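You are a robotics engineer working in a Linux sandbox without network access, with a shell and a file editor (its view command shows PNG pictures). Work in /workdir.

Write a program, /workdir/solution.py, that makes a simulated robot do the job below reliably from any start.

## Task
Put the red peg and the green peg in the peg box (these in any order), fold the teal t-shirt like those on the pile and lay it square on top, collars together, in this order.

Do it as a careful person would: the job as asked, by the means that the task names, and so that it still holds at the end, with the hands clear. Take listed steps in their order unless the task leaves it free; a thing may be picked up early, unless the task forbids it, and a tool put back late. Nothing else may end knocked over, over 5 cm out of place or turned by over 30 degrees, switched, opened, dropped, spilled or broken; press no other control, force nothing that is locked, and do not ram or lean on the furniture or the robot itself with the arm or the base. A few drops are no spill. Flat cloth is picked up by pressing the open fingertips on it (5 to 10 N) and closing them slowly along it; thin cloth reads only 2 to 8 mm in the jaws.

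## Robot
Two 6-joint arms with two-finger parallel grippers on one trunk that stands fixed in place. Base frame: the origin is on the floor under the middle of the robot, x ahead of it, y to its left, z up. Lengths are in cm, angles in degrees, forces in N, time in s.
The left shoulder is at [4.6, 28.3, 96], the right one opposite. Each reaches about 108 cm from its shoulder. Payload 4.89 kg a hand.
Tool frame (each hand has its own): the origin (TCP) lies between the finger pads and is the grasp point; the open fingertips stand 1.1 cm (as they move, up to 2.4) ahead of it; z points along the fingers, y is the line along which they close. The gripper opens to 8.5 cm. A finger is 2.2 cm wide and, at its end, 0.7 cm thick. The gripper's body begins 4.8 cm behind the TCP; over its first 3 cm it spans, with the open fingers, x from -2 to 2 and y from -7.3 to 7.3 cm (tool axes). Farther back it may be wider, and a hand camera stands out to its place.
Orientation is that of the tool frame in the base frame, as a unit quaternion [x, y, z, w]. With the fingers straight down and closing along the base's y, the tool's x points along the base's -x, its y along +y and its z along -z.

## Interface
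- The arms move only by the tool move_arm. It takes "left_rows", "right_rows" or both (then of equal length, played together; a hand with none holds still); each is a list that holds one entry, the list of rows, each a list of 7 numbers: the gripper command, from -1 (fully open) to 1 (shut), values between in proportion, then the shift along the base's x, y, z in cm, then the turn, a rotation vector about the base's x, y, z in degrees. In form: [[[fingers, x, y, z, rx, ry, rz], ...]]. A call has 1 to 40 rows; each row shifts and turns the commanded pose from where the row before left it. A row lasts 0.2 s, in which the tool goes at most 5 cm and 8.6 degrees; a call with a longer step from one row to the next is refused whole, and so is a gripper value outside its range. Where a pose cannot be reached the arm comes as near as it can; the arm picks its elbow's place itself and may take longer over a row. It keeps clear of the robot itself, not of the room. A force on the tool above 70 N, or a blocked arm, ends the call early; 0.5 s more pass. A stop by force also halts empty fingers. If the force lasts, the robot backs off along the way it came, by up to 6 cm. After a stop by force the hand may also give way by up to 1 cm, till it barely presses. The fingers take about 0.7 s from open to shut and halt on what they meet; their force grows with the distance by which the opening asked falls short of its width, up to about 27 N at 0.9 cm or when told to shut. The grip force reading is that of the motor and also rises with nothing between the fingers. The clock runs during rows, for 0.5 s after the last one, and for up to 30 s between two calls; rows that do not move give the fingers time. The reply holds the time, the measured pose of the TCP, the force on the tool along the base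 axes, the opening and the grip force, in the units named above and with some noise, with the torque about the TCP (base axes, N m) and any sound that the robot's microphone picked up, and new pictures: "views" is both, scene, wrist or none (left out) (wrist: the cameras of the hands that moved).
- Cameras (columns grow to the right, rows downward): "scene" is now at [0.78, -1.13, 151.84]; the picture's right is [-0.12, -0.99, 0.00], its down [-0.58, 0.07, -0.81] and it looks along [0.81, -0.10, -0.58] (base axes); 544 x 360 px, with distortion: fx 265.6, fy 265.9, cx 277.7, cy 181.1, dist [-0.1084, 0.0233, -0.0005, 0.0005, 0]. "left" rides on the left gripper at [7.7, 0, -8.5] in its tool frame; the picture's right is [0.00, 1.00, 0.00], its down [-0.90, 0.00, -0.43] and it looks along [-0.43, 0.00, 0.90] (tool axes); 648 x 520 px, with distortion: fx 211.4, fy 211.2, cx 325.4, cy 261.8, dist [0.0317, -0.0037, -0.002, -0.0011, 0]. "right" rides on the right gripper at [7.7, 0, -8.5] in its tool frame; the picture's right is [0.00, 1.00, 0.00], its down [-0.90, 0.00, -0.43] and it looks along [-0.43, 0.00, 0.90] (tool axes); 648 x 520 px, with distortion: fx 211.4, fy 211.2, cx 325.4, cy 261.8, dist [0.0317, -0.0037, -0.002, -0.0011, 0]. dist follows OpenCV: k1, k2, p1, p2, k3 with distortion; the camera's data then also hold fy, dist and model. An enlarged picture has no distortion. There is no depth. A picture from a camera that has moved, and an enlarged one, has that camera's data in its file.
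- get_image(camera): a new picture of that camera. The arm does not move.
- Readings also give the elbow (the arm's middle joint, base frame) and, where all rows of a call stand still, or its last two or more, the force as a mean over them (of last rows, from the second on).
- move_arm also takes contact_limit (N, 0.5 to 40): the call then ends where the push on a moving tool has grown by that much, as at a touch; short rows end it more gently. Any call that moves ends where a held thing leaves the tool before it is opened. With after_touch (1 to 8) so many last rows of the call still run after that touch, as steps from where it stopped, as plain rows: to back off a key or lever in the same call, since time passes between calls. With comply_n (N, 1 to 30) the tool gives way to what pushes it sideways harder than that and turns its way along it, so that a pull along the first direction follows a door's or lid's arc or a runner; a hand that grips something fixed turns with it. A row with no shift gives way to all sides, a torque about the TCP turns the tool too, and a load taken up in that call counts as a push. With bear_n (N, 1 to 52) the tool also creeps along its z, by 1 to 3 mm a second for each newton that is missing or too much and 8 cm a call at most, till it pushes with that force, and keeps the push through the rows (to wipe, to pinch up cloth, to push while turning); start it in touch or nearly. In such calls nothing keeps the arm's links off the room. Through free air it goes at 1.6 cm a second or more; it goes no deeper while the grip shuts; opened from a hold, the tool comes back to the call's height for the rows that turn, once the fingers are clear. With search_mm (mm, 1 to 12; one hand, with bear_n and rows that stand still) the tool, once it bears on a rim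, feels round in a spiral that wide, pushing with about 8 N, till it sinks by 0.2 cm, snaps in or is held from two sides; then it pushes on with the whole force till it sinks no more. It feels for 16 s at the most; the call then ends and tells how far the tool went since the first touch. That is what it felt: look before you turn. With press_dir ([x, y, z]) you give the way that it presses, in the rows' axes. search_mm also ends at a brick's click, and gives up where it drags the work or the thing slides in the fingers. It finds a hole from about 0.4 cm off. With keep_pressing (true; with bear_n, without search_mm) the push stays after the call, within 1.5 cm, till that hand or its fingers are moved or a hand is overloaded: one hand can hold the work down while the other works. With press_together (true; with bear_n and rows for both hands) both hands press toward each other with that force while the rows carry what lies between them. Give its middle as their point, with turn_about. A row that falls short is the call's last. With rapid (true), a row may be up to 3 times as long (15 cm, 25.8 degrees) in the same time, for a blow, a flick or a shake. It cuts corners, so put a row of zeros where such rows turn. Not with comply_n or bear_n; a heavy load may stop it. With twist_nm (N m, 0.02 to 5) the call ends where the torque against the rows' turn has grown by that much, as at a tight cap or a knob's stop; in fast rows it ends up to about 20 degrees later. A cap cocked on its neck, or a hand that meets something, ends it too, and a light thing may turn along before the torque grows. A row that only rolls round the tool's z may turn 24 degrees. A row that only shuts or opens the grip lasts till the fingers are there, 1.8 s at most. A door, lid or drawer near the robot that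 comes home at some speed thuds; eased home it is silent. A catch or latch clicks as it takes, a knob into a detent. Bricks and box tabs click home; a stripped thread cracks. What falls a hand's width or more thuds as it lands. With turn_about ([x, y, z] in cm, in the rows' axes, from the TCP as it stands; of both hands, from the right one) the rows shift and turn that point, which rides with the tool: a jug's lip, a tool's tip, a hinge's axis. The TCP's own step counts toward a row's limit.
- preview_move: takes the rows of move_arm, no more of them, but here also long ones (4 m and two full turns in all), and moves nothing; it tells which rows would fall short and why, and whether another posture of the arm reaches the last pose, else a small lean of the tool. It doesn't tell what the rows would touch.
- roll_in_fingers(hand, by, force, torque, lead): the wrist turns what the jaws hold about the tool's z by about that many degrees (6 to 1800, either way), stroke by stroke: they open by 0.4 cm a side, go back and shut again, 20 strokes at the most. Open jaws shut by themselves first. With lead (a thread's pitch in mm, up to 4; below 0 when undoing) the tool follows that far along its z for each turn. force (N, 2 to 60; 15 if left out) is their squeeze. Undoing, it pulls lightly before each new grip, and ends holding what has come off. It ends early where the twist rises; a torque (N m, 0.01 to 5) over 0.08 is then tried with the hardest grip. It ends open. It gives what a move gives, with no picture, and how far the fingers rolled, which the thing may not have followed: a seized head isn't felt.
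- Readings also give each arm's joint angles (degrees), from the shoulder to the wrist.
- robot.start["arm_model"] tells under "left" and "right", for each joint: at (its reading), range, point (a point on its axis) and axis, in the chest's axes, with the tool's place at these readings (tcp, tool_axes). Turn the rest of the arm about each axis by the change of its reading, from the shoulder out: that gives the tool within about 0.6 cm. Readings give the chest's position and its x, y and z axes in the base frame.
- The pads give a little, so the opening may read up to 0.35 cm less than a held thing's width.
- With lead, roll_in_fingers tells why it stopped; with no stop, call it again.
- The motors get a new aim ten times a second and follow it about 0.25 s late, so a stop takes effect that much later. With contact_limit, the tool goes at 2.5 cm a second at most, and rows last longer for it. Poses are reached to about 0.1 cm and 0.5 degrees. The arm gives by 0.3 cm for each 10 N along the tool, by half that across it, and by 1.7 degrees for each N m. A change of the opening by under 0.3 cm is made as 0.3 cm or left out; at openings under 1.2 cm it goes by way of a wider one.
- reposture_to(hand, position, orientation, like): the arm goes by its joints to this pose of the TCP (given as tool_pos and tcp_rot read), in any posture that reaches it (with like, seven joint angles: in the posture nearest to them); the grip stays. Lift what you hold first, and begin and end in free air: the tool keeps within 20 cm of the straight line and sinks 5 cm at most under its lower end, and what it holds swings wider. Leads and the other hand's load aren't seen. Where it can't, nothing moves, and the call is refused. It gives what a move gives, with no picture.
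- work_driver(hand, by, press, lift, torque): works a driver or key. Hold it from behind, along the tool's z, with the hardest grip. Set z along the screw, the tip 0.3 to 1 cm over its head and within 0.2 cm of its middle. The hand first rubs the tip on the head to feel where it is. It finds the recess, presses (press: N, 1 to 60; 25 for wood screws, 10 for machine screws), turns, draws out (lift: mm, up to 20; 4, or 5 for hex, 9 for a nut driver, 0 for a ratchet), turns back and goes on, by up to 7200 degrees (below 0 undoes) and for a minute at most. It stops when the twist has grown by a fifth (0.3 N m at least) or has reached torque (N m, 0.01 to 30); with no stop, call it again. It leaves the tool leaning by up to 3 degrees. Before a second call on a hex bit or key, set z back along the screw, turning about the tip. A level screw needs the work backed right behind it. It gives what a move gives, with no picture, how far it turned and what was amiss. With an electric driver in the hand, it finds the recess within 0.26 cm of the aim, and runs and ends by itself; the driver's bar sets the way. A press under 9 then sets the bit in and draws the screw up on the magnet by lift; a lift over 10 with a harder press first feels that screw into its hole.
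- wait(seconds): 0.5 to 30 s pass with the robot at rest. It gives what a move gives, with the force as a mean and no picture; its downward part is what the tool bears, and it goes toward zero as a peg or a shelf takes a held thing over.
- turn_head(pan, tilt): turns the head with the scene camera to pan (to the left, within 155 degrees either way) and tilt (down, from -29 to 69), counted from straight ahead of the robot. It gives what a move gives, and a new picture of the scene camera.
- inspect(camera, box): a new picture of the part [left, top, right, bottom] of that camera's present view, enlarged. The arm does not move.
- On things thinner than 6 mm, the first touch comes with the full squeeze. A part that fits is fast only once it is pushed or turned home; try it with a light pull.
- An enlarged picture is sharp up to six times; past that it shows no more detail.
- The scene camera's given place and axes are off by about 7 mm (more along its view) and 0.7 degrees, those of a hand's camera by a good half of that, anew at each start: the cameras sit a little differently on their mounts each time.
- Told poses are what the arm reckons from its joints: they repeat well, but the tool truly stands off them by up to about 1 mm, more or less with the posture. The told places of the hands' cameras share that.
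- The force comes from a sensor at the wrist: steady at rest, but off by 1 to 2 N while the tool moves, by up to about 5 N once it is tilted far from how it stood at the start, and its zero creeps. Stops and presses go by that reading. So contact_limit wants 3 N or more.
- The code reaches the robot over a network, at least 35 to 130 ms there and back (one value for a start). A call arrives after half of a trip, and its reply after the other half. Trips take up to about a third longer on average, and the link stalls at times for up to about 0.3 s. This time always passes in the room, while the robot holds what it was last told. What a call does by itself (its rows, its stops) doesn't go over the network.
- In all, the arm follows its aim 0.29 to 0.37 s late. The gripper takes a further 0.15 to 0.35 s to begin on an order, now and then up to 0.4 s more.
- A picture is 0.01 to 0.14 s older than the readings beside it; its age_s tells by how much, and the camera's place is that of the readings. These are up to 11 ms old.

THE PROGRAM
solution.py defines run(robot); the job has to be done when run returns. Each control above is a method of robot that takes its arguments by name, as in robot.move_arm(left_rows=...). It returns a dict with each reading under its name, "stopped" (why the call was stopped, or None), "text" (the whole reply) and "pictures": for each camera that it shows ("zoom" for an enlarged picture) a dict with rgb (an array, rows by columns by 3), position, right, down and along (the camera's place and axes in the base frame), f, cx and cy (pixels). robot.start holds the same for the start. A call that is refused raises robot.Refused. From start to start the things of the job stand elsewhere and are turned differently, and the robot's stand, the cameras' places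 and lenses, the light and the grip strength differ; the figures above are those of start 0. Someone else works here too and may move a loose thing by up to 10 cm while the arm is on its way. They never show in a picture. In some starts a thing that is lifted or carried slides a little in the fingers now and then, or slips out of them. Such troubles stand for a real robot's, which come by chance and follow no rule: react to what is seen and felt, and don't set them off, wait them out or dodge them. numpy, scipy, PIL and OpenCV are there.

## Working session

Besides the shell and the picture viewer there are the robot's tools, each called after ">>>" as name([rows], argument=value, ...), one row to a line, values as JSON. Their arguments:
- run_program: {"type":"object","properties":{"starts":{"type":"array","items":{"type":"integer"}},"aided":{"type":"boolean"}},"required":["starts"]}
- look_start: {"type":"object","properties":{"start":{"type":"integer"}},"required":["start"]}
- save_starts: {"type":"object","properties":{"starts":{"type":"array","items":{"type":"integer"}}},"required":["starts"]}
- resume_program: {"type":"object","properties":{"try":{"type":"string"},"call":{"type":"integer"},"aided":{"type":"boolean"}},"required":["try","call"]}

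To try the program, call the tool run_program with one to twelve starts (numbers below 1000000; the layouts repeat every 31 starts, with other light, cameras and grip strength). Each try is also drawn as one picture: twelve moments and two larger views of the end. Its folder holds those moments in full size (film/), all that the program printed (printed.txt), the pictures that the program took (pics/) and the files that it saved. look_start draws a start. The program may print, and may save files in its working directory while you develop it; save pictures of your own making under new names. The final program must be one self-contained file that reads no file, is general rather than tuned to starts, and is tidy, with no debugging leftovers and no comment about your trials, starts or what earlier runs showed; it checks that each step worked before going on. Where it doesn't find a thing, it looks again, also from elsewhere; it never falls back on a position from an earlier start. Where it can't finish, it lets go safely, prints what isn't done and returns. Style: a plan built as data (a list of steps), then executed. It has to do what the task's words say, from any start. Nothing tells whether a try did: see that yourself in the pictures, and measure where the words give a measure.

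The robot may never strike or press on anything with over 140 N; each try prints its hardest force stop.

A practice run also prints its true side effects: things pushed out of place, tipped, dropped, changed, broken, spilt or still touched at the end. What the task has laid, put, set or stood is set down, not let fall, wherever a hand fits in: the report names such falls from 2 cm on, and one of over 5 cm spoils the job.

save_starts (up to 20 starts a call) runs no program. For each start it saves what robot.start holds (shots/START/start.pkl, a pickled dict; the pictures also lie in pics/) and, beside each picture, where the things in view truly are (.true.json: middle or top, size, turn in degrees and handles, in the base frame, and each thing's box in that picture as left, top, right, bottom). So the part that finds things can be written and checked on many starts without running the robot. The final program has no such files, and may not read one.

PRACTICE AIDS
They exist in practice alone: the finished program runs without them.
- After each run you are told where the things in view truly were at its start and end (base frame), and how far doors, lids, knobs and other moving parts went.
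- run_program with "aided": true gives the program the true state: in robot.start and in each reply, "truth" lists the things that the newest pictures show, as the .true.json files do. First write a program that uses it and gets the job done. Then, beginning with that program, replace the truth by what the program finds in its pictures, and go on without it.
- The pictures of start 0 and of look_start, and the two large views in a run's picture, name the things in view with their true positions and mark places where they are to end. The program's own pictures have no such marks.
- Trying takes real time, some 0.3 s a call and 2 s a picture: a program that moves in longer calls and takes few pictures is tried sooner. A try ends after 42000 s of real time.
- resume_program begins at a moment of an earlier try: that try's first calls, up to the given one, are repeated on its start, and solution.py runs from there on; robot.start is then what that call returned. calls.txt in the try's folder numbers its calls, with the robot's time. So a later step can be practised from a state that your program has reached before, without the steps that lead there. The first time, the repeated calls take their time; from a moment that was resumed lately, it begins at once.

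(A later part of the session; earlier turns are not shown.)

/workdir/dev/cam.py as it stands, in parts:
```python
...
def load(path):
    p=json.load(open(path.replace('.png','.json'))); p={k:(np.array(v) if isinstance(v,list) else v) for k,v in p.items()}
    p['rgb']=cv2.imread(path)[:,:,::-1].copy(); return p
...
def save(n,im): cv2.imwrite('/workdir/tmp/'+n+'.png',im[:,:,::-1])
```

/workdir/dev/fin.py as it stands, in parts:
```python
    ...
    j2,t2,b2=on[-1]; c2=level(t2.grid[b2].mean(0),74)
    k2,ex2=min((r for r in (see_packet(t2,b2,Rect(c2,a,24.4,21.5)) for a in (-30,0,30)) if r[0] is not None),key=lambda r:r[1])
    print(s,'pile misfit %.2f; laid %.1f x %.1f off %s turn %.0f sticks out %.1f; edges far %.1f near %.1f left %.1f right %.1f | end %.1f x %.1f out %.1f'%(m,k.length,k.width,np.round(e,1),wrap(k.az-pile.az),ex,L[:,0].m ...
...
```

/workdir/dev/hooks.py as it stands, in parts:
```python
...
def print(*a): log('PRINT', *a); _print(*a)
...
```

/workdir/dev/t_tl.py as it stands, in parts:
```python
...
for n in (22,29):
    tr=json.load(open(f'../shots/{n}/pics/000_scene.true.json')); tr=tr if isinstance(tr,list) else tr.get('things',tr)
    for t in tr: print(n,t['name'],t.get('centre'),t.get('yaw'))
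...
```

```bash
cd /workdir; sed -n 480,1082p solution.py
```

```text
        normals += [vec(end[1] - start[1], start[0] - end[0]) / length] * count
    return np.array(points), np.array(normals)


def rect_line(rect):
    a, b = rect.length / 2, rect.width / 2
    return [(-a, -b), (-a, b), (a, b), (a, -b), (-a, -b)]


def collar_depth(s):
    return np.interp(abs(s), list(COLLAR_PROFILE), list(COLLAR_PROFILE.values()))


def collar_line(half_width):
    return [(collar_depth(s), s) for s in np.linspace(-half_width, half_width, 21)]


def hem_line(half_width, sides, t=SHIRT_LENGTH):
    """The hem at t, and that much of both sides."""
    return [(t - sides, half_width), (t, half_width), (t, -half_width), (t - sides, -half_width)]


def see_shirt(top, folded=False):
    cloth = top.cleaned(top.teal, 0.5)
    blobs = [blob for blob in top.blobs(cloth, 60, 6000) if top.rim_share(blob, top.table | top.white) > 0.4]
    blobs.sort(key=lambda blob: top.rim_share(blob, top.table) < 0.25)
    if not blobs:
        return None
    if folded:
        return top.hull(blobs[0])
    print_patch = top.grown(top.red, 0.6) & top.closed(blobs[0], 5) & ~top.table
    return ndimage.binary_fill_holes(blobs[0] | print_patch)


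def see_packet(top, blob, like):
    """The folded shirt's rectangle by the middles of its edges, and how far anything stands out of that."""
    rect, contour = top.rect(blob, like.origin[2]).facing(like.az), top.contour(blob)
    for _ in range(3):
        points, half = rect.local(contour), vec(rect.length, rect.width) / 2
        edges, slopes = np.zeros((2, 2)), []
        for axis in (0, 1):
            for end, side in enumerate((-1, 1)):
                edge = points[(np.abs(points[:, 1 - axis]) < 0.7 * half[1 - axis]) & (side * points[:, axis] > 0)]
                if len(edge) < 10:
                    return None, None
                slope, edges[end, axis] = np.polyfit(edge[:, 1 - axis], edge[:, axis], 1)
                slopes.append(slope if axis else -slope)
        rect = Rect(rect.at(*edges.mean(0)), rect.az + np.degrees(np.mean(slopes)), *(edges[1] - edges[0]))
    return rect, float((np.abs(rect.local(contour)) - vec(rect.length, rect.width) / 2).max())


def see_box(top, z):
    blobs = [blob for blob in top.blobs(top.closed(top.blue, 0.7), 70, 330) if top.rim_share(blob, top.table) > 0.4]
    return top.rect(blobs[0], z) if blobs else None


def see_pile(top, z):
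    """The top shirt of the pile, pointing from its print to its collar."""
    for blob in top.blobs(top.cleaned(top.closed(top.cleaned(top.white, 0.4) | top.red, 0.6), 2), 280, 800):
        if top.rim_share(blob, top.table) > 0.3 and top.area(blob & top.red) > 5:
            rect = top.rect(blob, z)
            return rect.facing(azimuth(rect.origin[:2] - top.grid[blob & top.red].mean(0)))
    return None


def see_peg(top, colour, z):
    found = []
    for blob in top.blobs(~top.cleaned(~getattr(top, colour), 0.4), 2.5, 32):
        points = top.grid[blob]
        axis = np.linalg.eigh(np.cov(points.T))[1][:, 1]
        spans = Frame(points.mean(0), azimuth(axis)).local(points)
        (near, right), (far, left) = np.percentile(spans, [1, 99], axis=0)
        bare = top.rim_share(blob, top.table | top.blue | top.green | top.red)
        if 4 < far - near < 11 and left - right < 5 and top.rim_share(blob, top.white) < 0.25:
            middle = points.mean(0) + axis * (near + far) / 2
            found.append((bare - 0.1 * abs(far - near - 7), Frame((*middle, z), azimuth(axis))))
    return max(found, key=lambda item: item[0])[1] if found else None


def see_edge(top, near):
    """The table's edge on the robot's side, as a frame abreast of a point on the table, facing inward."""
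    table = max(top.blobs(top.cleaned(top.closed(top.table, 0.8), 1), 500, 1e5), key=np.sum, default=None)
    if table is None:
        return None
    points = top.contour(table)
    points = points[top.read(top.grown(~top.seen, 1.5).astype(float), points) == 0] - near[:2]
    best = (0, None, None)
    for az in azimuth(near) + np.arange(-70, 70, 0.5):
        depths = points @ heading(az)[:2]
        counts, bins = np.histogram(depths, np.arange(-60, -2, 0.5))
        counts = counts[1:] + counts[:-1]
        if counts.max() > best[0]:
            best = (counts.max(), az, np.abs(depths - bins[counts.argmax() + 1]) < 0.7)
    if best[0] < 25 * top.scale:
        return None
    inliers = points[best[2]]
    az = best[1] + wrap(azimuth(np.linalg.eigh(np.cov(inliers.T))[1][:, 0]) - best[1], 180)
    return Frame(level(near, top.z) + heading(az) * (inliers.mean(0) @ heading(az)[:2]), az)


# ---------------------------------------------------------------- the job

Push = namedtuple('Push', 'cost hand path end')
# How spreading begins: the hand, the bearing of the corner that it takes, and whether it passes that corner on.
LooseEnd = namedtuple('LooseEnd', 'hand bearing passed_on', defaults=(False,))


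def pushes(pile, home):
    """The pushes within reach that take the pile towards its place, each against one of its sides."""
    twist, found = wrap(home.az - pile.az), []
    for quarter in range(4):
        face = pile.facing(pile.az + 90 * quarter)
        halfway = face.moved(0, 0, twist / 2)
        ahead, left = halfway.local(home.origin)
        ahead = max(ahead, 0.1)
        left = np.clip(left, -0.5 * ahead, 0.5 * ahead)
        end = halfway.moved(ahead, left, twist / 2)
        back, aside = -face.length / 2 - 1.3, -face.length / 2 * left / ahead
        stations = [(face, back - 4), (face, back), (end, back), (end, back - 4)]
        for hand in HANDS:
            yaw = natural_yaw(hand, face.at(back), face.az) - face.az

            def path(lean):
                tips = [(frame.at(along, aside, 1.0 + lean / 25), frame.az) for frame, along in stations]
                return [(tip, leaned(hand, tip, tool(az + yaw, 18, az), lean)) for tip, az in tips]

            lean = least_tilt(lambda lean: [(hand, *pose) for pose in path(lean)], most=14)
            if lean is not None:
                cost = gap(end.origin, home.origin) + 0.03 * lean + 0.003 * gap(end.origin, arm_base(hand))
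                found.append(Push(cost, hand, path(lean), pile.placed(end.origin, home.az)))
    return found


class Job:
    """The steps of the job, and what they know of the table."""

    def __init__(self, robot):
        self.robot, self.arms = robot, Arms(robot)
        self.z = USUAL_TABLE_HEIGHT
        self.table = None           # on the near edge, facing inward
        self.table_span = None      # how far the table runs to the right and to the left of that frame
        self.lane = None            # on the near edge, in the middle of the work area
        self.places = {}            # where each thing was last seen
        self.mounts = {}            # how far the hands' cameras sit off their given places
        self.box_home = self.pile_home = self.pile_aside = self.pile = None
        self.pile_fetched = False
        self.pile_height = PILE_HEIGHT
        self.rider = None           # outline of the laid shirt in the pile's frame
        self.fold_width = self.fold_length = None
        self.loose_end = LooseEnd('left', 90)
        self.shirt = None           # at the collar, facing the hem
        self.outline = None         # the shirt's points in that frame
        self.sleeves = None         # how far the sleeves reached to each side while the shirt lay flat
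        self.packet = None          # the folded shirt, facing its collar
        self.misses = 0             # how often in a row the present step has missed

    @property
    def deeper(self):
        """What the misses add to the bite of the next pinch."""
        return 0.7 * min(self.misses, 2)

    # ------------------------------------------------------------ moving about

    def above(self, point, height):
        return level(point, self.z + height)

    def travel(self, goals, clear=12.0):
        """Go to {hand: (tip, rot, opening)} through free air, by way of a height that clears the things."""
        arms, rise, halfway, over = self.arms, {}, {}, {}
        for hand, (tip, rot, *_) in goals.items():
            start = arms.tip(hand)
            if start[2] < self.z + clear:
                rise[hand] = (self.above(start, clear),)
            over[hand] = (level(tip, max(tip[2], self.z + clear)), *goals[hand][1:])
            if (rot * arms.rot(hand).inv()).magnitude() > np.radians(110):
                middle = (level(start, max(start[2], self.z + clear)) + over[hand][0]) / 2
                halfway[hand] = (middle, tool(outward(hand, middle)))
        down = {hand: goal for hand, goal in goals.items() if goal[0][2] < self.z + clear}
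        arms.move(*[dict(key, step=step) for key, step in ((rise, 4.9), (halfway, 10), (over, 10), (down, 4.9)) if key],
                  pause())

    def parked(self, hand):
        return vec(45, 52 * SIDE[hand], self.z + 31), tool(-20 * SIDE[hand]), OPEN

    def alone(self, hand, pose):
        """Goals for one hand, with the other out of its way unless it is holding something."""
        other = OTHER[hand]
        busy = self.arms.holds(other) or gap(self.arms.tip(other), self.parked(other)[0]) < 2
        return {hand: pose} if busy else {hand: pose, other: self.parked(other)}

    def park(self):
        self.travel({hand: self.parked(hand) for hand in HANDS})

    def touch(self, hand, depth):
        """Go down till the fingertips touch; gives their height."""
        arms = self.arms
        if not arms.move({hand: (arms.tip(hand) - depth * UP,), 'step': 0.5}, feel=4):
            raise Trouble('felt nothing under the fingers')
        return arms.tip(hand)[2] - corner_drop(arms.rot(hand))

    # ------------------------------------------------------------ looking

    def picture(self, hand):
        """A picture from a hand's camera, with that camera's true place."""
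        arms, picture = self.arms, self.robot.get_image(camera=hand)['pictures'][hand]
        if self.mounts.get(hand) is None and arms.width(hand) > OPEN - 0.1:
            self.mounts[hand] = see_mount(picture, vec(*arms.reading[hand + '_tool_pos']), arms.rot(hand))
        if self.mounts.get(hand) is None:
            return picture
        return dict(picture, position=picture['position'] + arms.rot(hand).apply(self.mounts[hand]))

    def view(self, point, height=26.0, back=0.0, tilt=0.0, hand=None, az=None):
        """A picture from a hand that stands over a point, or that far back from it."""
        hand = hand or nearest_hand(point)
        az = outward(hand, point) if az is None else az
        tip = self.above(point - back * heading(az), height)
        for _ in range(20):
            if slack(hand, tip, tool(az, tilt)) > 0.8:
                break
            tip = tip - heading(outward(hand, tip))
        self.travel(self.alone(hand, (tip, tool(az, tilt), OPEN)))
        return self.picture(hand)

    def detect(self, thing, picture, centre, half, scale=4):
        if thing == 'box':
            return see_box(Top(picture, centre, self.z + BOX_HEIGHT, half, scale), self.z)
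        if thing == 'pile':
            return see_pile(Top(picture, centre, self.z + self.pile_height - 1, half, scale), self.z)
        top = Top(picture, centre, self.z + PEG_THICKNESS / 2, half, scale)
        if thing == 'shirt':
            blob = see_shirt(top)
            return None if blob is None else Frame((*top.grid[blob].mean(0), self.z), 0)
        return see_peg(top, thing, self.z)

    def glance(self, pan):
        """Look over the table with the head and note what shows."""
        picture = self.robot.turn_head(pan=pan, tilt=40)['pictures']['scene']
        centre = self.places.get('shirt', 90 * heading(pan))
        for thing in ('shirt', 'box', 'pile', 'red', 'green'):
            found = self.detect(thing, picture, centre, 65, 3)
            if found:
                self.places[thing] = found.origin
        return picture

    def find(self, thing):
        """See a thing from close above; if it isn't where it was, search with the head and the hands."""
        shirt = self.places['shirt']
        searches = [None, 0, shirt, shirt + 25 * self.table.y, shirt - 25 * self.table.y, 30, -30]
        for search in searches:
            if isinstance(search, int):
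                self.park()
                self.glance(search)
            elif search is not None:
                found = self.detect(thing, self.view(search, 36, 10), search, 55, 3)
                if not found:
                    continue
                self.places[thing] = found.origin
            for _ in range(2):
                place = self.places.get(thing)
                if place is None:
                    break
                height, back = (30, -2) if thing == 'pile' else (22, -3)
                found = self.detect(thing, self.view(place, height, back), place, 30)
                if not found:
                    break
                self.places[thing] = found.origin
                if gap(found.origin, place) < 5:
                    return found
        raise Trouble(f'cannot find the {thing}' + (' peg' if thing in ('red', 'green') else ''))

    def look_at_lane(self, ahead, height=38.0, left=0.0):
        """The shirt from above: the top view and the shirt's patch in it."""
        spot = self.lane.at(ahead, left)
        for hand in sorted((hand for hand in HANDS if not self.arms.holds(hand)), key=lambda hand: gap(spot, arm_base(hand))):
            top = Top(self.view(spot, height, 0, 12, hand, self.lane.az), self.lane.at(22, left), self.z + 0.5)
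            blob = see_shirt(top)
            if blob is not None:
                self.places['shirt'] = vec(*top.grid[blob].mean(0), self.z)
                return top, blob
        self.park()
        self.glance(0)
        raise Trouble('cannot see the shirt')

    def survey(self):
        for hand in HANDS:
            self.picture(hand)
        self.park()
        for pan in (0, -30, 30):
            self.glance(pan)
            if len(self.places) == 5:
                break
        if 'shirt' not in self.places:
            raise Trouble('cannot find the shirt')
        heap = self.places['shirt']
        scene = self.glance(round(azimuth(heap)))
        for back in (12, 22, 4):
            picture = self.view(heap, 34, back)
            self.table = see_edge(Top(picture, heap, self.z, 55, 3), heap)
            if self.table:
                break
        else:
            raise Trouble("cannot find the table's edge")
        self.feel_table(Top(picture, heap, self.z, 55, 3))
        self.table = see_edge(Top(picture, heap, self.z, 55, 3), heap) or self.table
        self.table.origin[2] = self.z
        top = Top(scene, heap, self.z, 90, 2)
        bare = self.table.local(top.grid[max(top.blobs(top.cleaned(top.table, 2), 500, 1e5), key=np.sum)])
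        self.table_span = np.percentile(bare[np.abs(bare[:, 0] - 22) < 14, 1], [0.3, 99.7])
        self.lane = self.table

    def feel_table(self, top):
< truncated lines 312-336 >
...ef tilt_for(hand, goal, axis):
            return least_tilt(lambda t: [(hand, self.above(p, h), tool(natural_yaw(hand, p, az), t))
                                         for p, az in ((peg.origin, peg.az), (goal, axis)) for h in (0.5, 9)], most=28)

        def towards_box(hand):
            return box.facing(outward(hand, box.origin)).az

        ways = [(tilt_for(hand, box.origin + 2 * heading(outward(hand, box.origin)), towards_box(hand)), hand, None)
                for hand in HANDS]
        relay = self.table.moved(5.5, self.table.local(self.places['shirt'])[1], 90)
        if all(way[0] is None for way in ways) and gap(peg.origin, relay.origin) > 3:
            ways = [(tilt_for(hand, relay.origin, relay.az), hand, relay) for hand in HANDS]
        ways = [way for way in ways if way[0] is not None]
        if not ways:
            raise Trouble('no hand reaches both the peg and the box')
        tilt, hand, relay = min(ways, key=lambda way: (way[0], gap(peg.origin, arm_base(way[1]))))
        return hand, tilt, relay

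    def take_peg(self, hand, colour, peg, tilt):
        arms = self.arms
        rot, opening = tool(natural_yaw(hand, peg.origin, peg.az), tilt), 4.6
        ahead, left = peg.local(self.places.get('pile', peg.at(0, 99)))
        if np.hypot(ahead, left) < 22:
            rot, opening = turn(peg.x, np.copysign(12, left)) * rot, 3.4
        self.travel(self.alone(hand, (self.above(peg.origin, 0.5) - 6 * rot.apply(UP), rot, opening)))
        now = self.detect(colour, self.picture(hand), peg.origin, 16, 6)
        if not now or gap(now.origin, peg.origin) > 2 or abs(wrap(now.az - peg.az, 180)) > 20:
            return False
        rot = turn(UP, wrap(now.az - peg.az, 180)) * rot
        grip = self.above(now.origin, 0.35 + corner_drop(rot) + 0.4 * opening * abs(rot.as_matrix()[2, 1]))
        arms.move({hand: (grip - 3.5 * rot.apply(UP), rot)})
        if arms.move({hand: (grip,), 'step': 0.5}, feel=8) and arms.tip(hand)[2] > grip[2] + 0.6:
            return False
        arms.move(jaws(0, [hand], 2), pause())
        if not 0.5 < arms.width(hand) < 2.6:
            arms.move(jaws(opening, [hand]))
            return False
        return True

    def carry_peg(self, hand, colour, box, tilt, relay):
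        arms = self.arms
        goal = relay or box.facing(outward(hand, box.origin))
        rot = tool(natural_yaw(hand, goal.origin, goal.az), tilt)
        heap = self.table.local(self.places['shirt'])[1]
        keys = [{hand: (self.above(arms.tip(hand), 5),)}]
        if not relay and (self.table.local(arms.tip(hand))[1] - heap) * (self.table.local(goal.origin)[1] - heap) < 0:
            keys.append({hand: (self.table.at(7, heap, 5.5),)})
        hover = self.above(goal.origin, 5 if relay else 9)
        arms.move(*keys, {hand: (hover + (0 if relay else 1) * heading(azimuth(hover)), rot)}, pause())
        spot, floor = goal.origin, 0.0
        if not relay:
            picture = self.picture(hand)
            now = self.detect('box', picture, box.origin, 24)
            if now and gap(now.origin, box.origin) > 3:
                self.places['box'] = now.origin
                return self.carry_peg(hand, colour, now, tilt, None)
            spot, floor = goal.at(0, 2.0 if colour == 'red' else -2.0), 0.4
        self.places[colour] = spot
        low = self.above(spot, floor + 0.4 + corner_drop(rot))
        arms.move({hand: (low + 5 * UP,)})
        if arms.move({hand: (low,), 'step': 0.5}, feel=5) and arms.tip(hand)[2] > low[2] + 2.2:
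            arms.move({hand: (low + 8 * UP,)})
            raise Trouble('the peg struck something')
        arms.move(jaws(2.9, [hand]), pause(2))
        arms.move({hand: (low + 8 * UP,)})

    # ------------------------------------------------------------ making room

    def make_room(self):
        table = self.table
        box = self.find('box')
        pile = self.pile = self.find('pile')
        self.fold_width = self.fold_width or pile.width + 0.2
        self.fold_length = self.fold_length or pile.length + 1.0
        box_side, pile_side = table.local(box.corners())[:, 1].min(), table.local(pile.corners())[:, 1].max()
        box_room = self.table_span[1] - table.local(box.origin)[1] - 9
        pile_room = table.local(pile.origin)[1] - self.table_span[0] - 14

        def shifts(left):
            return max(left + 24.5 - box_side, 0), max(pile_side - left + 26, 0)

        def merit(left):
            box_shift, pile_shift = shifts(left)
            excess = max(box_shift - box_room, 0) + max(pile_shift - pile_room, 0)
            stacking = min(slack(*pose) for pose in listed(pair(table.moved(0, left - 24), 19, 8, 15, 0, 34)))
            return (0.4 * min(reach(table.moved(0, left), 4), 44) + min(stacking, 2)
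                    - excess - 0.02 * box_shift - 0.06 * pile_shift)

        left = max(np.arange(-40.0, 40.0), key=lambda v: merit(v) - 0.005 * abs(2 * v - box_side - pile_side))
        self.lane = table.moved(0, left)
        if reach(self.lane, 4) < 30:
            raise Trouble('the hands do not both reach far enough onto the table')
        box_shift, pile_shift = shifts(left)
        self.pile_aside = Frame(pile.origin - min(pile_shift + 1, pile_room) * table.y, pile.az)
        if pile_shift > 1.5:
            self.slide_pile(self.pile_aside)
        if box_shift > 1.5:
            self.box_home = self.box_home or box
            self.move_box(Frame(box.origin + min(box_shift + 1, box_room) * table.y, box.az))

    def move_box(self, goal):
        """Take the box by a wall and set it down at the goal."""
        arms = self.arms
        for _ in range(4):
            box = self.find('box').facing(goal.az)
            if gap(box.origin, goal.origin) < 1.5 and abs(wrap(box.az - goal.az)) < 8:
                return
            hand, ways = nearest_hand((box.origin + goal.origin) / 2), []
            for a, b in ((1, 0), (0, 1), (-1, 0), (0, -1)):
                wall = (a * (box.length / 2 - 0.4), b * (box.width / 2 - 0.4), 2.2)
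                rot = upright(hand, [box.at(*wall), goal.at(*wall)], box.az + 90 * abs(a), most=26)
                if rot is not None:
                    ways.append((gap(box.at(*wall), arm_base(hand)) - 100 * rot.apply(-UP)[2], wall, rot))
            if not ways:
                raise Trouble('the box is out of reach')
            _, wall, rot = min(ways, key=lambda way: way[0])
            self.travel(self.alone(hand, (box.at(*wall) + 3.5 * UP, rot, 3.4)))
            if arms.move({hand: (box.at(*wall),), 'step': 0.5}, feel=6):
                continue
            arms.move(jaws(0, [hand], 2), pause())
            try:
                if arms.holds(hand):
                    self.places['box'] = goal.origin
                    arms.move({hand: (goal.at(*wall) + 0.1 * UP, turn(UP, wrap(goal.az - box.az)) * rot), 'step': 2}, pause())
            except Trouble:
                self.places['box'] = level(arms.tip(hand), self.z)
            arms.move(jaws(3, [hand]), pause())
        raise Trouble('the box does not go where it should')

    def restore_box(self):
        if self.box_home:
            self.move_box(self.box_home)
            self.box_home = None

    # ------------------------------------------------------------ the pile

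    def track_pile(self, expected):
        """The pile's frame, from the outline of the uppermost shirt over the table."""
        z = self.z + self.pile_height + (-1 if self.rider is None else 1)
        self.places['pile'] = expected.origin
        for height, back in ((32, -2), (38, 8)):
            top = Top(self.view(expected.origin, height, back), expected.origin, z, 32)
            shrink = (top.z - self.z) / (top.eye[2] - self.z)
            below = top.grid + (top.grid - top.eye[:2]) * shrink / (1 - shrink)
            ahead, left = np.moveaxis(self.table.local(below), -1, 0)
            usable = (ahead > 1) & (left > self.table_span[0] + 3)
            if self.rider is None:
                cloth = top.cleaned(top.closed(top.cleaned(top.white & usable, 0.4) | top.red, 0.6), 2)
                blob = min(top.blobs(cloth, 150, 900), key=lambda blob: gap(top.grid[blob].mean(0), expected.origin),
                           default=None)
                line = rect_line(self.pile_home)
            else:
                blob, line, usable = see_shirt(top, folded=True), self.rider, None
            if blob is not None:
                guesses = [Frame(origin, expected.az + angle) for angle in (-20, -10, 0, 10, 20)
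                           for origin in (expected.origin, top.grid[blob].mean(0))]
                found, misfit = top.fit(blob, [line], guesses, self.z, usable)
                if misfit < 0.8:
                    self.places['pile'] = found.origin
                    return self.pile_home.placed(found.origin, found.az)
        raise Trouble('cannot make out the pile')

    def drag(self, thing, goal, height):
        """Press on the middle of a flat thing and draw it to a frame; gives the height at which it was felt."""
        arms, hand = self.arms, nearest_hand((thing.origin + goal.origin) / 2)
        points = [self.above(thing.origin, height + 3), self.above(goal.origin, height)]
        rot = upright(hand, points, outward(hand, max(points, key=lambda point: gap(point, arm_base(hand)))), least=8)
        if rot is None:
            raise Trouble('the pile is out of reach')
        self.travel(self.alone(hand, (self.above(thing.origin, height + 2.5), rot, 8.0)))
        felt = self.touch(hand, 7) - self.z
        press = arms.tip(hand) - 0.65 * UP
        with suppress(Trouble):
            arms.move({hand: (press,)}, pause(),
                      {hand: (level(goal.origin, press[2]), turn(UP, wrap(goal.az - thing.az)) * rot), 'step': 1.6}, pause())
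        return felt

    def slide_pile(self, goal):
        """Draw the bare pile to a frame."""
        if self.pile_home is None:
            self.pile_home = self.pile = self.find('pile')
        for attempt in range(4):
            pile = self.pile = self.track_pile(self.pile)
            if gap(pile.origin, goal.origin) < 2.0 + 0.4 * attempt and abs(wrap(pile.az - goal.az)) < 6 + 3 * attempt:
                return
            self.pile_height = self.drag(pile, goal, self.pile_height)
            self.pile = pile.placed(goal.origin, goal.az)
        raise Trouble('the pile does not slide')

    def fetch_pile(self):
        """Bring the pile beside the folded shirt, as far in on the table as both hands can still lay it."""
        side = self.lane.local(self.packet.corners())[:, 1].min() - self.fold_width / 2 - 3.5
        for ahead in np.arange(10.0, 5.0, -1):
            goal = self.lane.moved(ahead, side)
            if least_tilt(lambda lean: listed(pair(goal, 11, self.pile_height + 2, 15, 0, lean)), 14, 26):
                break
        self.pile_fetched = True
        self.slide_pile(goal)

    def clear_pile(self):
        """Lift a spoilt shirt off or away from the pile, and slide the pile aside again."""
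        arms, lane = self.arms, self.lane
        top, blob = self.look_at_lane(9, 40, -12)
        if (np.abs(self.pile.local(top.grid[blob])) < vec(self.pile.length, self.pile.width) / 2 + 1).all(1).any():
            spot = self.above(top.grid.reshape(-1, 2)[ndimage.distance_transform_edt(blob).argmax()], self.pile_height + 7)
            hand = nearest_hand(spot)
            rot = stretched(hand, self.above(spot, 0), tool(outward(hand, spot)))
            self.travel(self.alone(hand, (spot, rot, 4.0)), self.pile_height + 10)
            self.pinch({hand: (level(spot, self.touch(hand, self.pile_height + 9) - 0.1), rot)}, 4.0, 0)
            arms.move({hand: (self.above(spot, 45),)}, {hand: (lane.at(20, 6, 48), tool(lane.az - 60 * SIDE[hand]))}, pause(2))
            self.let_go()
        self.rider = None
        self.slide_pile(self.pile_aside)
        self.pile_fetched = False

    def restore_pile(self):
        """Push the pile back by its sides, with the fingers spread so that it keeps its direction."""
        home = self.pile_home
        if home is None:
            return
        for attempt in range(9):
            pile = self.pile = self.track_pile(self.pile)
            distance = gap(pile.origin, home.origin)
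            ways = [way for way in pushes(pile, home) if gap(way.end.origin, home.origin) < distance - 1]
            if distance < 1.6 + 0.2 * attempt or not ways or attempt == 8:
                break
            push = min(ways, key=lambda way: way.cost + 3 * min(then.cost for then in [way] + pushes(way.end, home)))
            hand, (tip, rot) = push.hand, push.path[0]
            self.travel(self.alone(hand, (tip + 3 * UP, rot, 7.5)), clear=15)
            self.pile = push.end
            self.arms.move({hand: push.path[0]}, *[{hand: pose, 'step': 1.5} for pose in push.path[1:3]], pause(),
                           {hand: push.path[3]})
        if distance > 4 or abs(wrap(home.az - pile.az)) > 25:
            raise Trouble('the pile is not back in its place')

    # ------------------------------------------------------------ handling cloth

    def press(self, spots, opening, clear=10.0):
        """Press the open fingertips on the cloth at {hand: (point, rot)}."""
        arms = self.arms
        low = {hand: (point + (0.05 + corner_drop(rot)) * UP, rot, opening) for hand, (point, rot) in spots.items()}
        goals = {hand: (tip + 2.2 * UP, rot, opening) for hand, (tip, rot, _) in low.items()}
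        self.travel(self.alone(*next(iter(goals.items()))) if len(goals) == 1 else goals, clear)
        free = {hand: arms.bearing(hand) for hand in spots}
        arms.move(dict(low, rows=2), pause(2))
        for _ in range(2):
            lacking = {hand: CLOTH_PRESS + free[hand] - arms.bearing(hand) for hand in spots}
            if max(map(abs, lacking.values())) < 2:
                break
            arms.move({hand: (arms.tip(hand) - np.clip(lack / ARM_STIFFNESS, -0.5, 0.3) * UP,)
                       for hand, lack in lacking.items()}, pause())

    def pinch(self, spots, opening=3.2, clear=10.0, least=ONE_LAYER, draw=0.0):
        """Close the pressed fingertips along the cloth, drawing them by a shift, and lift a little.

        If a hand has too little, all let go.
        """
        arms = self.arms
        self.press(spots, opening, clear)
        tips = {hand: arms.tip(hand) + draw for hand in spots}
        with suppress(Trouble):
            arms.move(dict({hand: (tip, None, 0) for hand, tip in tips.items()}, rows=round(opening) + 1), pause(3),
                      {hand: (tip + 1.5 * UP,) for hand, tip in tips.items()}, pause())
        if arms.reading['stopped'] or not all(arms.holds(hand, least) for hand in spots):
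            arms.move({hand: (tip + 0.5 * UP,) for hand, tip in tips.items()}, jaws(opening + 1.5, spots, 2), pause())
            raise Miss('a hand caught too little cloth')

    def check_hold(self, hands=HANDS):
```

```bash
cd /workdir/dev; sed -n 788,818p ../solution.py; python - <<'EOF'
import json,glob,cv2,numpy as np,cam
from core import *
ims=[]
for s in (22,29):
    print(s,glob.glob(f'../shots/{s}/*'),glob.glob(f'../shots/{s}/pics/*'))
    f=[f for f in glob.glob(f'../shots/{s}/**/*scene*.true.json',recursive=True)][0]
    T=json.load(open(f)); 
    print(json.dumps(T)[:1500])
    ims.append(cv2.resize(cv2.imread(f.replace('.true.json','.png'))[...,::-1],None,fx=1.6,fy=1.6))
cam.save('a',np.hstack(ims))
EOF
```

```text
        self.lane = self.table

    def feel_table(self, top):
        free = ndimage.distance_transform_edt(top.table & (self.table.local(top.grid)[..., 0] > 0)) / top.scale
        spot = top.grid.reshape(-1, 2)[np.argmax(np.minimum(free, 7) - 0.05 * np.linalg.norm(top.grid, axis=-1))]
        spot = self.above(spot, 8)
        hand = nearest_hand(spot)
        self.travel(self.alone(hand, (spot, tool(outward(hand, spot)), 3.2)))
        self.z = self.touch(hand, 18)

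    # ------------------------------------------------------------ pegs

    def stow_peg(self, colour):
        for _ in range(7):
            box, peg = self.find('box'), self.find(colour)
            if (np.abs(box.local(peg.origin)) < vec(box.length, box.width) / 2 - 1.5).all():
                return
            hand, tilt, relay = self.plan_carry(peg, box)
            try:
                if self.take_peg(hand, colour, peg, tilt):
                    self.carry_peg(hand, colour, box, tilt, relay)
            except Trouble:
                self.let_go()
        raise Trouble(f'the {colour} peg does not get into the box')

    def plan_carry(self, peg, box):
        """The hand and its tilt, and a spot to hand the peg on if no hand reaches both it and the box."""
        def tilt_for(hand, goal, axis):
            return least_tilt(lambda t: [(hand, self.above(p, h), tool(natural_yaw(hand, p, az), t))
                                         for p, az in ((peg.origin, peg.az), (goal, axis)) for h in (0.5, 9)], most=28)

22 ['../shots/22/start.pkl', '../shots/22/pics'] ['../shots/22/pics/000_scene.png', '../shots/22/pics/000_left.json', '../shots/22/pics/000_left.png', '../shots/22/pics/000_scene.json', '../shots/22/pics/000_scene.true.json', '../shots/22/pics/000_right.true.json', '../shots/22/pics/000_right.png', '../shots/22/pics/000_left.true.json', '../shots/22/pics/000_right.json']
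{"time_s": 0.0, "things": [{"name": "red peg", "centre": [85.1, -13.7, 74.8], "size": [7.2, 1.6, 1.6], "yaw": -21.0, "tilt": 0, "foot_top_z": [74.0, 75.6], "box": [247, 174, 254, 190]}, {"name": "eid pegs", "top": [101.9, -7.0, 74.4], "size": [10.4, 12.4], "yaw": -168.0}, {"name": "green peg", "centre": [65.5, -35.1, 74.8], "size": [7.2, 1.6, 1.6], "yaw": -76.0, "tilt": 0, "foot_top_z": [74.0, 75.6], "box": [316, 202, 336, 215]}, {"name": "teal t-shirt", "centre": [83.2, -39.1, 76.6], "corners": [[74.2, -49.0, 77.0], [93.8, -44.7, 74.3], [92.8, -27.6, 74.8], [72.1, -32.7, 74.6]], "top_z": 82.1, "own_corners": [[77.7, -36.8, 74.6], [82.8, -35.3, 74.2], [81.5, -42.1, 74.1], [93.4, -28.7, 74.7]], "lies_open": 0.2, "neck": [88.7, -39.2, 74.2], "box": [282, 152, 355, 197]}, {"name": "folded t-shirt", "centre": [59.9, -71.6, 79.2], "size": [21.5, 24.4, 2.1], "yaw": -114.0, "tilt": 0, "foot_top_z": [78.1, 80.2], "box": [399, 166, 470, 216]}, {"name": "folded t-shirt", "centre": [60.8, -72.3, 77.1], "size": [21.5, 24.4, 2.1], "yaw": -113.0, "tilt": 0, "foot_top_z": [75.9, 78.3], "box": [397, 173, 468, 219]}, {"name": "folded t-shirt", "centre": [60.6, -71.4, 75.0], "size": [21.5, 24.4, 2.1], "yaw": -115.0, "tilt": 0, "foot_top_z": [73.8, 76.2], "box": [395, 177, 463, 225]}]}
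29 ['../shots/29/start.pkl', '../shots/29/pics'] ['../shots/29/pics/000_scene.png', '../shots/29/pics/000_left.json', '../shots/29/pics/000_left.png', '../shots/29/pics/000_scene.json', '../shots/29/pics/000_scene.true.json', '../shots/29/pics/000_right.true.json', '../shots/29/pics/000_right.png', '../shots/29/pics/000_left.true.json', '../shots/29/pics/000_right.json']
{"time_s": 0.0, "things": [{"name": "red peg", "centre": [63.8, 31.8, 74.8], "size": [7.2, 1.6, 1.6], "yaw": 19.0, "tilt": 0, "foot_top_z": [74.0, 75.6], "box": [292, 191, 296, 206]}, {"name": "eid pegs", "top": [57.1, 61.8, 74.4], "size": [10.4, 12.4], "yaw": -85.0}, {"name": "green peg", "centre": [88.7, 9.0, 74.8], "size": [7.2, 1.6, 1.6], "yaw": 66.0, "tilt": 0, "foot_top_z": [74.0, 75.6], "box": [355, 176, 369, 188]}, {"name": "teal t-shirt", "centre": [81.5, 33.7, 76.6], "corners": [[91.4, 24.7, 77.0], [87.1, 44.3, 74.3], [70.1, 43.3, 74.8], [75.1, 22.6, 74.6]], "top_z": 82.1, "own_corners": [[79.2, 28.2, 74.6], [77.8, 33.3, 74.2], [84.5, 32.0, 74.1], [71.1, 43.9, 74.7]], "lies_open": 0.2, "neck": [81.6, 39.2, 74.2], "box": [278, 154, 332, 191]}, {"name": "peg box", "centre": [57.1, 61.8, 75.7], "size": [11.0, 13.0, 3.5], "yaw": -85.0, "tilt": 0, "foot_top_z": [74.0, 77.5], "box": [211, 170, 245, 198]}]}
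```

View /workdir/tmp/a.png

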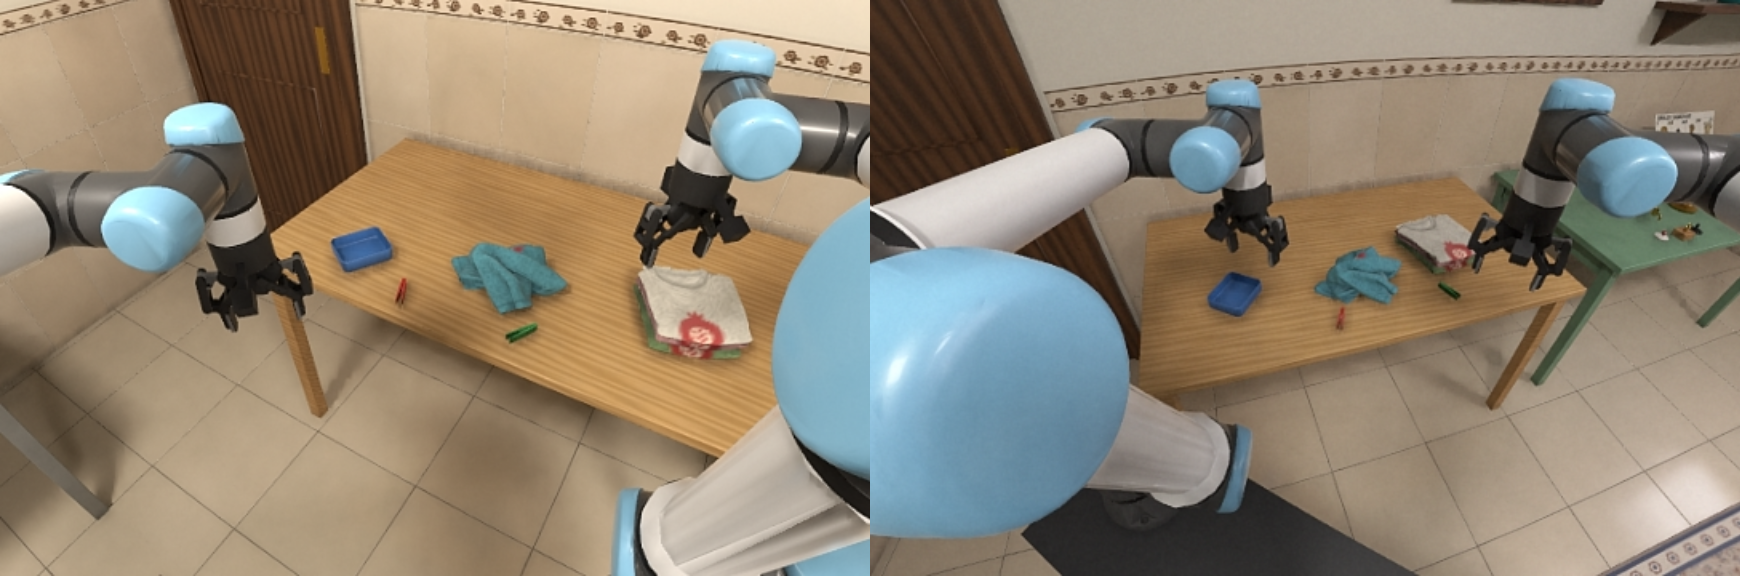

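>>> run_program(starts=[329,331,335,337,338,339], aided=false)

```text
start 329: the program ran to its end; ended at 595 s after 270 calls; force stops 0; side effects: none; picture: runs/023_start329/film.png
truly, at the start (base frame, cm): red peg middle [76.3, -3.6, 74.8], turned 23.0 degrees; eid pegs top [84.7, 9.9, 74.4], turned -52.0 degrees; green peg middle [78.7, -41.5, 74.8], turned 3.0 degrees; teal t-shirt middle [86.5, -28.8, 76.6], its own corners (two of the hem, then the upper outer ends) [[81.0, -31.1, 74.6], [83.5, -26.4, 74.2], [87.4, -32.2, 74.1], [86.3, -14.2, 74.7]], the middle of its top edge [90.4, -25.0, 74.2], 20% lying open; peg box middle [84.7, 9.9, 75.7], turned -52.0 degrees; folded t-shirt middle [85.0, -66.1, 79.2], turned -110.0 degrees; folded t-shirt middle [85.8, -66.8, 77.1], turned -109.0 degrees; folded t-shirt middle [85.4, -65.9, 75.0], turned -112.0 degrees
truly, at the end (base frame, cm): red peg middle [86.1, 11.4, 75.2], turned -51.0 degrees; eid pegs top [84.8, 9.9, 74.4], turned -52.0 degrees; green peg middle [84.9, 7.7, 76.1], turned 36.0 degrees; teal t-shirt middle [83.1, -65.1, 81.6], its own corners (two of the hem, then the upper outer ends) [[95.9, -65.6, 81.4], [93.2, -72.3, 80.7], [81.8, -71.7, 81.3], [83.2, -54.1, 81.1]], the middle of its top edge [94.2, -66.1, 81.9], 26% lying open
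spread the shirt: the shirt does not lie flat
turn the corners of its hem in: an arm fell short of its aim
Done.

start 331: the program ran to its end; ended at 311 s after 161 calls; force stops 1, the hardest at 70 N; side effects: none; picture: runs/023_start331/film.png
truly, at the start (base frame, cm): red peg middle [65.8, 40.9, 74.8], turned -18.0 degrees; eid pegs top [85.3, 40.5, 74.4], turned -70.0 degrees; green peg middle [71.0, -5.4, 74.8], turned -39.0 degrees; teal t-shirt middle [81.5, 16.2, 76.6], its own corners (two of the hem, then the upper outer ends) [[76.0, 13.9, 74.6], [78.5, 18.5, 74.2], [82.4, 12.8, 74.1], [81.4, 30.8, 74.7]], the middle of its top edge [85.5, 20.0, 74.2], 20% lying open; folded t-shirt middle [75.5, -23.3, 79.2], turned -84.0 degrees; folded t-shirt middle [76.8, -22.8, 77.1], turned -83.0 degrees; folded t-shirt middle [76.2, -22.5, 75.0], turned -86.0 degrees
truly, at the end (base frame, cm): red peg middle [84.2, 42.2, 75.2], turned 21.0 degrees; eid pegs top [85.3, 40.5, 74.4], turned -70.0 degrees; green peg middle [85.5, 38.5, 75.2], turned 20.0 degrees; teal t-shirt middle [73.8, -23.0, 81.5], its own corners (two of the hem, then the upper outer ends) [[85.4, -19.4, 81.2], [84.5, -30.9, 82.1], [71.0, -29.3, 81.5], [73.7, -20.6, 81.1]], the middle of its top edge [84.5, -21.5, 81.8], 28% lying open
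bring the pile within reach: stopped in row 2 (right hand): the held thing left the tool; the commanded pose is now the measured one
Done.

start 335: the program ran to its end; ended at 297 s after 161 calls; force stops 0; side effects: none; picture: runs/023_start335/film.png
truly, at the start (base frame, cm): red peg middle [78.0, 49.3, 74.8], turned -26.0 degrees; eid pegs top [87.7, 62.0, 74.4], turned -50.0 degrees; green peg middle [65.2, 7.5, 74.8], turned -43.0 degrees; teal t-shirt middle [81.5, 26.2, 76.6], its own corners (two of the hem, then the upper outer ends) [[76.0, 23.9, 74.6], [78.5, 28.6, 74.2], [82.4, 22.8, 74.1], [81.3, 40.8, 74.7]], the middle of its top edge [85.4, 30.0, 74.2], 20% lying open; folded t-shirt middle [79.0, -12.0, 79.2], turned -84.0 degrees; folded t-shirt middle [80.3, -11.5, 77.1], turned -83.0 degrees; folded t-shirt middle [79.6, -11.3, 75.0], turned -86.0 degrees; peg box middle [87.7, 62.0, 75.7], turned -50.0 degrees
truly, at the end (base frame, cm): red peg middle [86.0, 63.2, 75.2], turned 38.0 degrees; eid pegs top [87.7, 62.0, 74.4], turned -50.0 degrees; green peg middle [88.8, 60.3, 75.2], turned 40.0 degrees; teal t-shirt middle [77.6, -11.3, 81.7], its own corners (two of the hem, then the upper outer ends) [[87.8, -9.6, 81.3], [90.3, -15.3, 82.1], [73.5, -18.9, 81.2], [76.1, -6.8, 81.0]], the middle of its top edge [88.9, -11.9, 81.7], 26% lying open
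Done.

start 337: the program ran to its end; ended at 332 s after 176 calls; force stops 0; side effects: none; picture: runs/023_start337/film.png
truly, at the start (base frame, cm): red peg middle [69.4, 25.7, 74.8], turned 18.0 degrees; eid pegs top [73.8, 48.6, 74.4], turned -57.0 degrees; green peg middle [72.4, -6.0, 74.8], turned -24.0 degrees; teal t-shirt middle [86.5, 11.2, 76.6], its own corners (two of the hem, then the upper outer ends) [[81.0, 8.9, 74.6], [83.5, 13.5, 74.2], [87.4, 7.8, 74.1], [86.4, 25.8, 74.7]], the middle of its top edge [90.4, 15.0, 74.2], 20% lying open; peg box middle [73.8, 48.6, 75.7], turned -57.0 degrees; folded t-shirt middle [94.8, -18.2, 79.2], turned -105.0 degrees; folded t-shirt middle [95.6, -19.3, 77.1], turned -104.0 degrees; folded t-shirt middle [95.1, -18.4, 75.0], turned -107.0 degrees
truly, at the end (base frame, cm): red peg middle [72.6, 50.1, 75.2], turned 34.0 degrees; eid pegs top [73.8, 48.6, 74.4], turned -57.0 degrees; green peg middle [74.7, 46.8, 75.2], turned 33.0 degrees; teal t-shirt middle [93.9, -18.0, 81.7], its own corners (two of the hem, then the upper outer ends) [[103.0, -18.1, 81.4], [96.9, -23.3, 81.1], [95.0, -24.8, 81.4], [92.7, -10.4, 81.2]], the middle of its top edge [105.4, -20.4, 80.4], 27% lying open; peg box middle [73.8, 48.6, 75.7], turned -57.0 degrees
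fold it in half: a hand caught too little cloth
Done.

start 338: the program ran to its end; ended at 353 s after 179 calls; force stops 0; side effects: none; picture: runs/023_start338/film.png
truly, at the start (base frame, cm): red peg middle [85.3, -4.6, 74.8], turned -11.0 degrees; eid pegs top [73.5, 6.4, 74.4], turned -117.0 degrees; green peg middle [77.3, -51.1, 74.8], turned -6.0 degrees; teal t-shirt middle [86.5, -28.8, 76.6], its own corners (two of the hem, then the upper outer ends) [[81.0, -31.1, 74.6], [83.5, -26.5, 74.2], [87.4, -32.2, 74.1], [86.3, -14.2, 74.7]], the middle of its top edge [90.4, -25.0, 74.2], 20% lying open; peg box middle [73.5, 6.4, 75.7], turned -117.0 degrees; folded t-shirt middle [84.8, -68.1, 79.2], turned -80.0 degrees; folded t-shirt middle [86.0, -67.5, 77.1], turned -79.0 degrees
truly, at the end (base frame, cm): red peg middle [71.5, 7.3, 75.2], turned 63.0 degrees; eid pegs top [73.6, 6.3, 74.4], turned -117.0 degrees; green peg middle [75.1, 5.4, 75.2], turned 64.0 degrees; teal t-shirt middle [83.6, -67.4, 81.6], its own corners (two of the hem, then the upper outer ends) [[95.0, -63.3, 81.1], [96.5, -69.6, 81.4], [82.9, -73.2, 81.9], [81.5, -64.1, 81.8]], the middle of its top edge [94.7, -64.4, 81.6], 27% lying open
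Done.

start 339: the program ran to its end; ended at 75 s after 56 calls; force stops 0; side effects: none; picture: runs/023_start339/film.png
truly, at the start (base frame, cm): red peg middle [63.8, 31.8, 74.8], turned 19.0 degrees; eid pegs top [57.1, 61.8, 74.4], turned -85.0 degrees; green peg middle [88.7, 9.0, 74.8], turned 66.0 degrees; teal t-shirt middle [81.5, 33.7, 76.6], its own corners (two of the hem, then the upper outer ends) [[79.2, 28.2, 74.6], [77.8, 33.3, 74.2], [84.5, 32.0, 74.1], [71.1, 43.9, 74.7]], the middle of its top edge [81.6, 39.2, 74.2], 20% lying open; peg box middle [57.1, 61.8, 75.7], turned -85.0 degrees
truly, at the end (base frame, cm): red peg middle [56.6, 63.6, 75.2], turned 6.0 degrees; eid pegs top [57.1, 61.8, 74.4], turned -85.0 degrees; green peg middle [57.4, 59.7, 75.2], turned -174.0 degrees; teal t-shirt middle [81.5, 33.7, 76.6], its own corners (two of the hem, then the upper outer ends) [[79.2, 28.2, 74.6], [77.8, 33.3, 74.2], [84.5, 32.0, 74.1], [71.1, 43.9, 74.7]], the middle of its top edge [81.6, 39.2, 74.2], 20% lying open; peg box middle [57.1, 61.8, 75.7], turned -85.0 degrees
make room for folding: the hands do not both reach far enough onto the table
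make room for folding: the hands do not both reach far enough onto the table
Not done: make room for folding; spread the shirt; turn it face down; turn the corners of its hem in; slide it fully onto the table; turn its sleeves in; fold it in half; bring the pile within reach; lay the shirt on the pile; set it square
```

```bash
cd /workdir; md5sum solution.py; cd dev; sed -i '/print(s,nm\[i\],f.origin/d' fin.py; sed -i 's/for a in (-30,0,30)) if/for a in (0,)) if/' fin.py; rm -f ../tmp/a.png; python fin.py 023 329,331,335,337,338; ls ../runs/023_start331 ../runs/023_start331/film; grep -n -i -B3 -A3 "stop" ../runs/023_start331/calls.txt | cut -c1-260 | head -120
```

```text
006ca46f0ca05ef2371e554289e77749  solution.py
329 pile misfit 0.51; laid 22.2 x 20.4 off [ 0.3 -0.4] turn 6 sticks out 0.7; edges far -0.0 near -0.9 left -0.8 right 1.4 | end 22.2 x 20.5 out 0.6
331 pile misfit 0.40; laid 23.2 x 21.8 off [-0.1 -0.3] turn 1 sticks out 0.6; edges far -0.5 near -0.2 left 0.3 right 1.0 | end 23.1 x 21.8 out 0.6
335 pile misfit 0.37; laid 23.5 x 21.1 off [0.6 0.4] turn -5 sticks out 0.9; edges far 0.5 near -0.9 left 1.8 right -0.1 | end 23.5 x 21.0 out 0.8
337 pile misfit 0.41; laid 23.0 x 21.2 off [0.3 0.7] turn -1 sticks out 0.5; edges far -0.0 near -0.8 left 1.3 right -0.6 | end 22.9 x 21.4 out 0.5
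338 pile misfit 0.40; laid 23.7 x 21.7 off [0.2 0.2] turn -0 sticks out 0.5; edges far 0.0 near -0.4 left 0.6 right 0.4 | end 23.7 x 21.6 out 0.7
../runs/023_start331:
calls.txt
film
film.png
pics
printed.txt
solution.py

../runs/023_start331/film:
00_0s.png
01_14s.png
02_37s.png
03_55s.png
04_73s.png
05_90s.png
06_120s.png
07_148s.png
08_177s.png
09_212s.png
10_272s.png
11_311s.png
```

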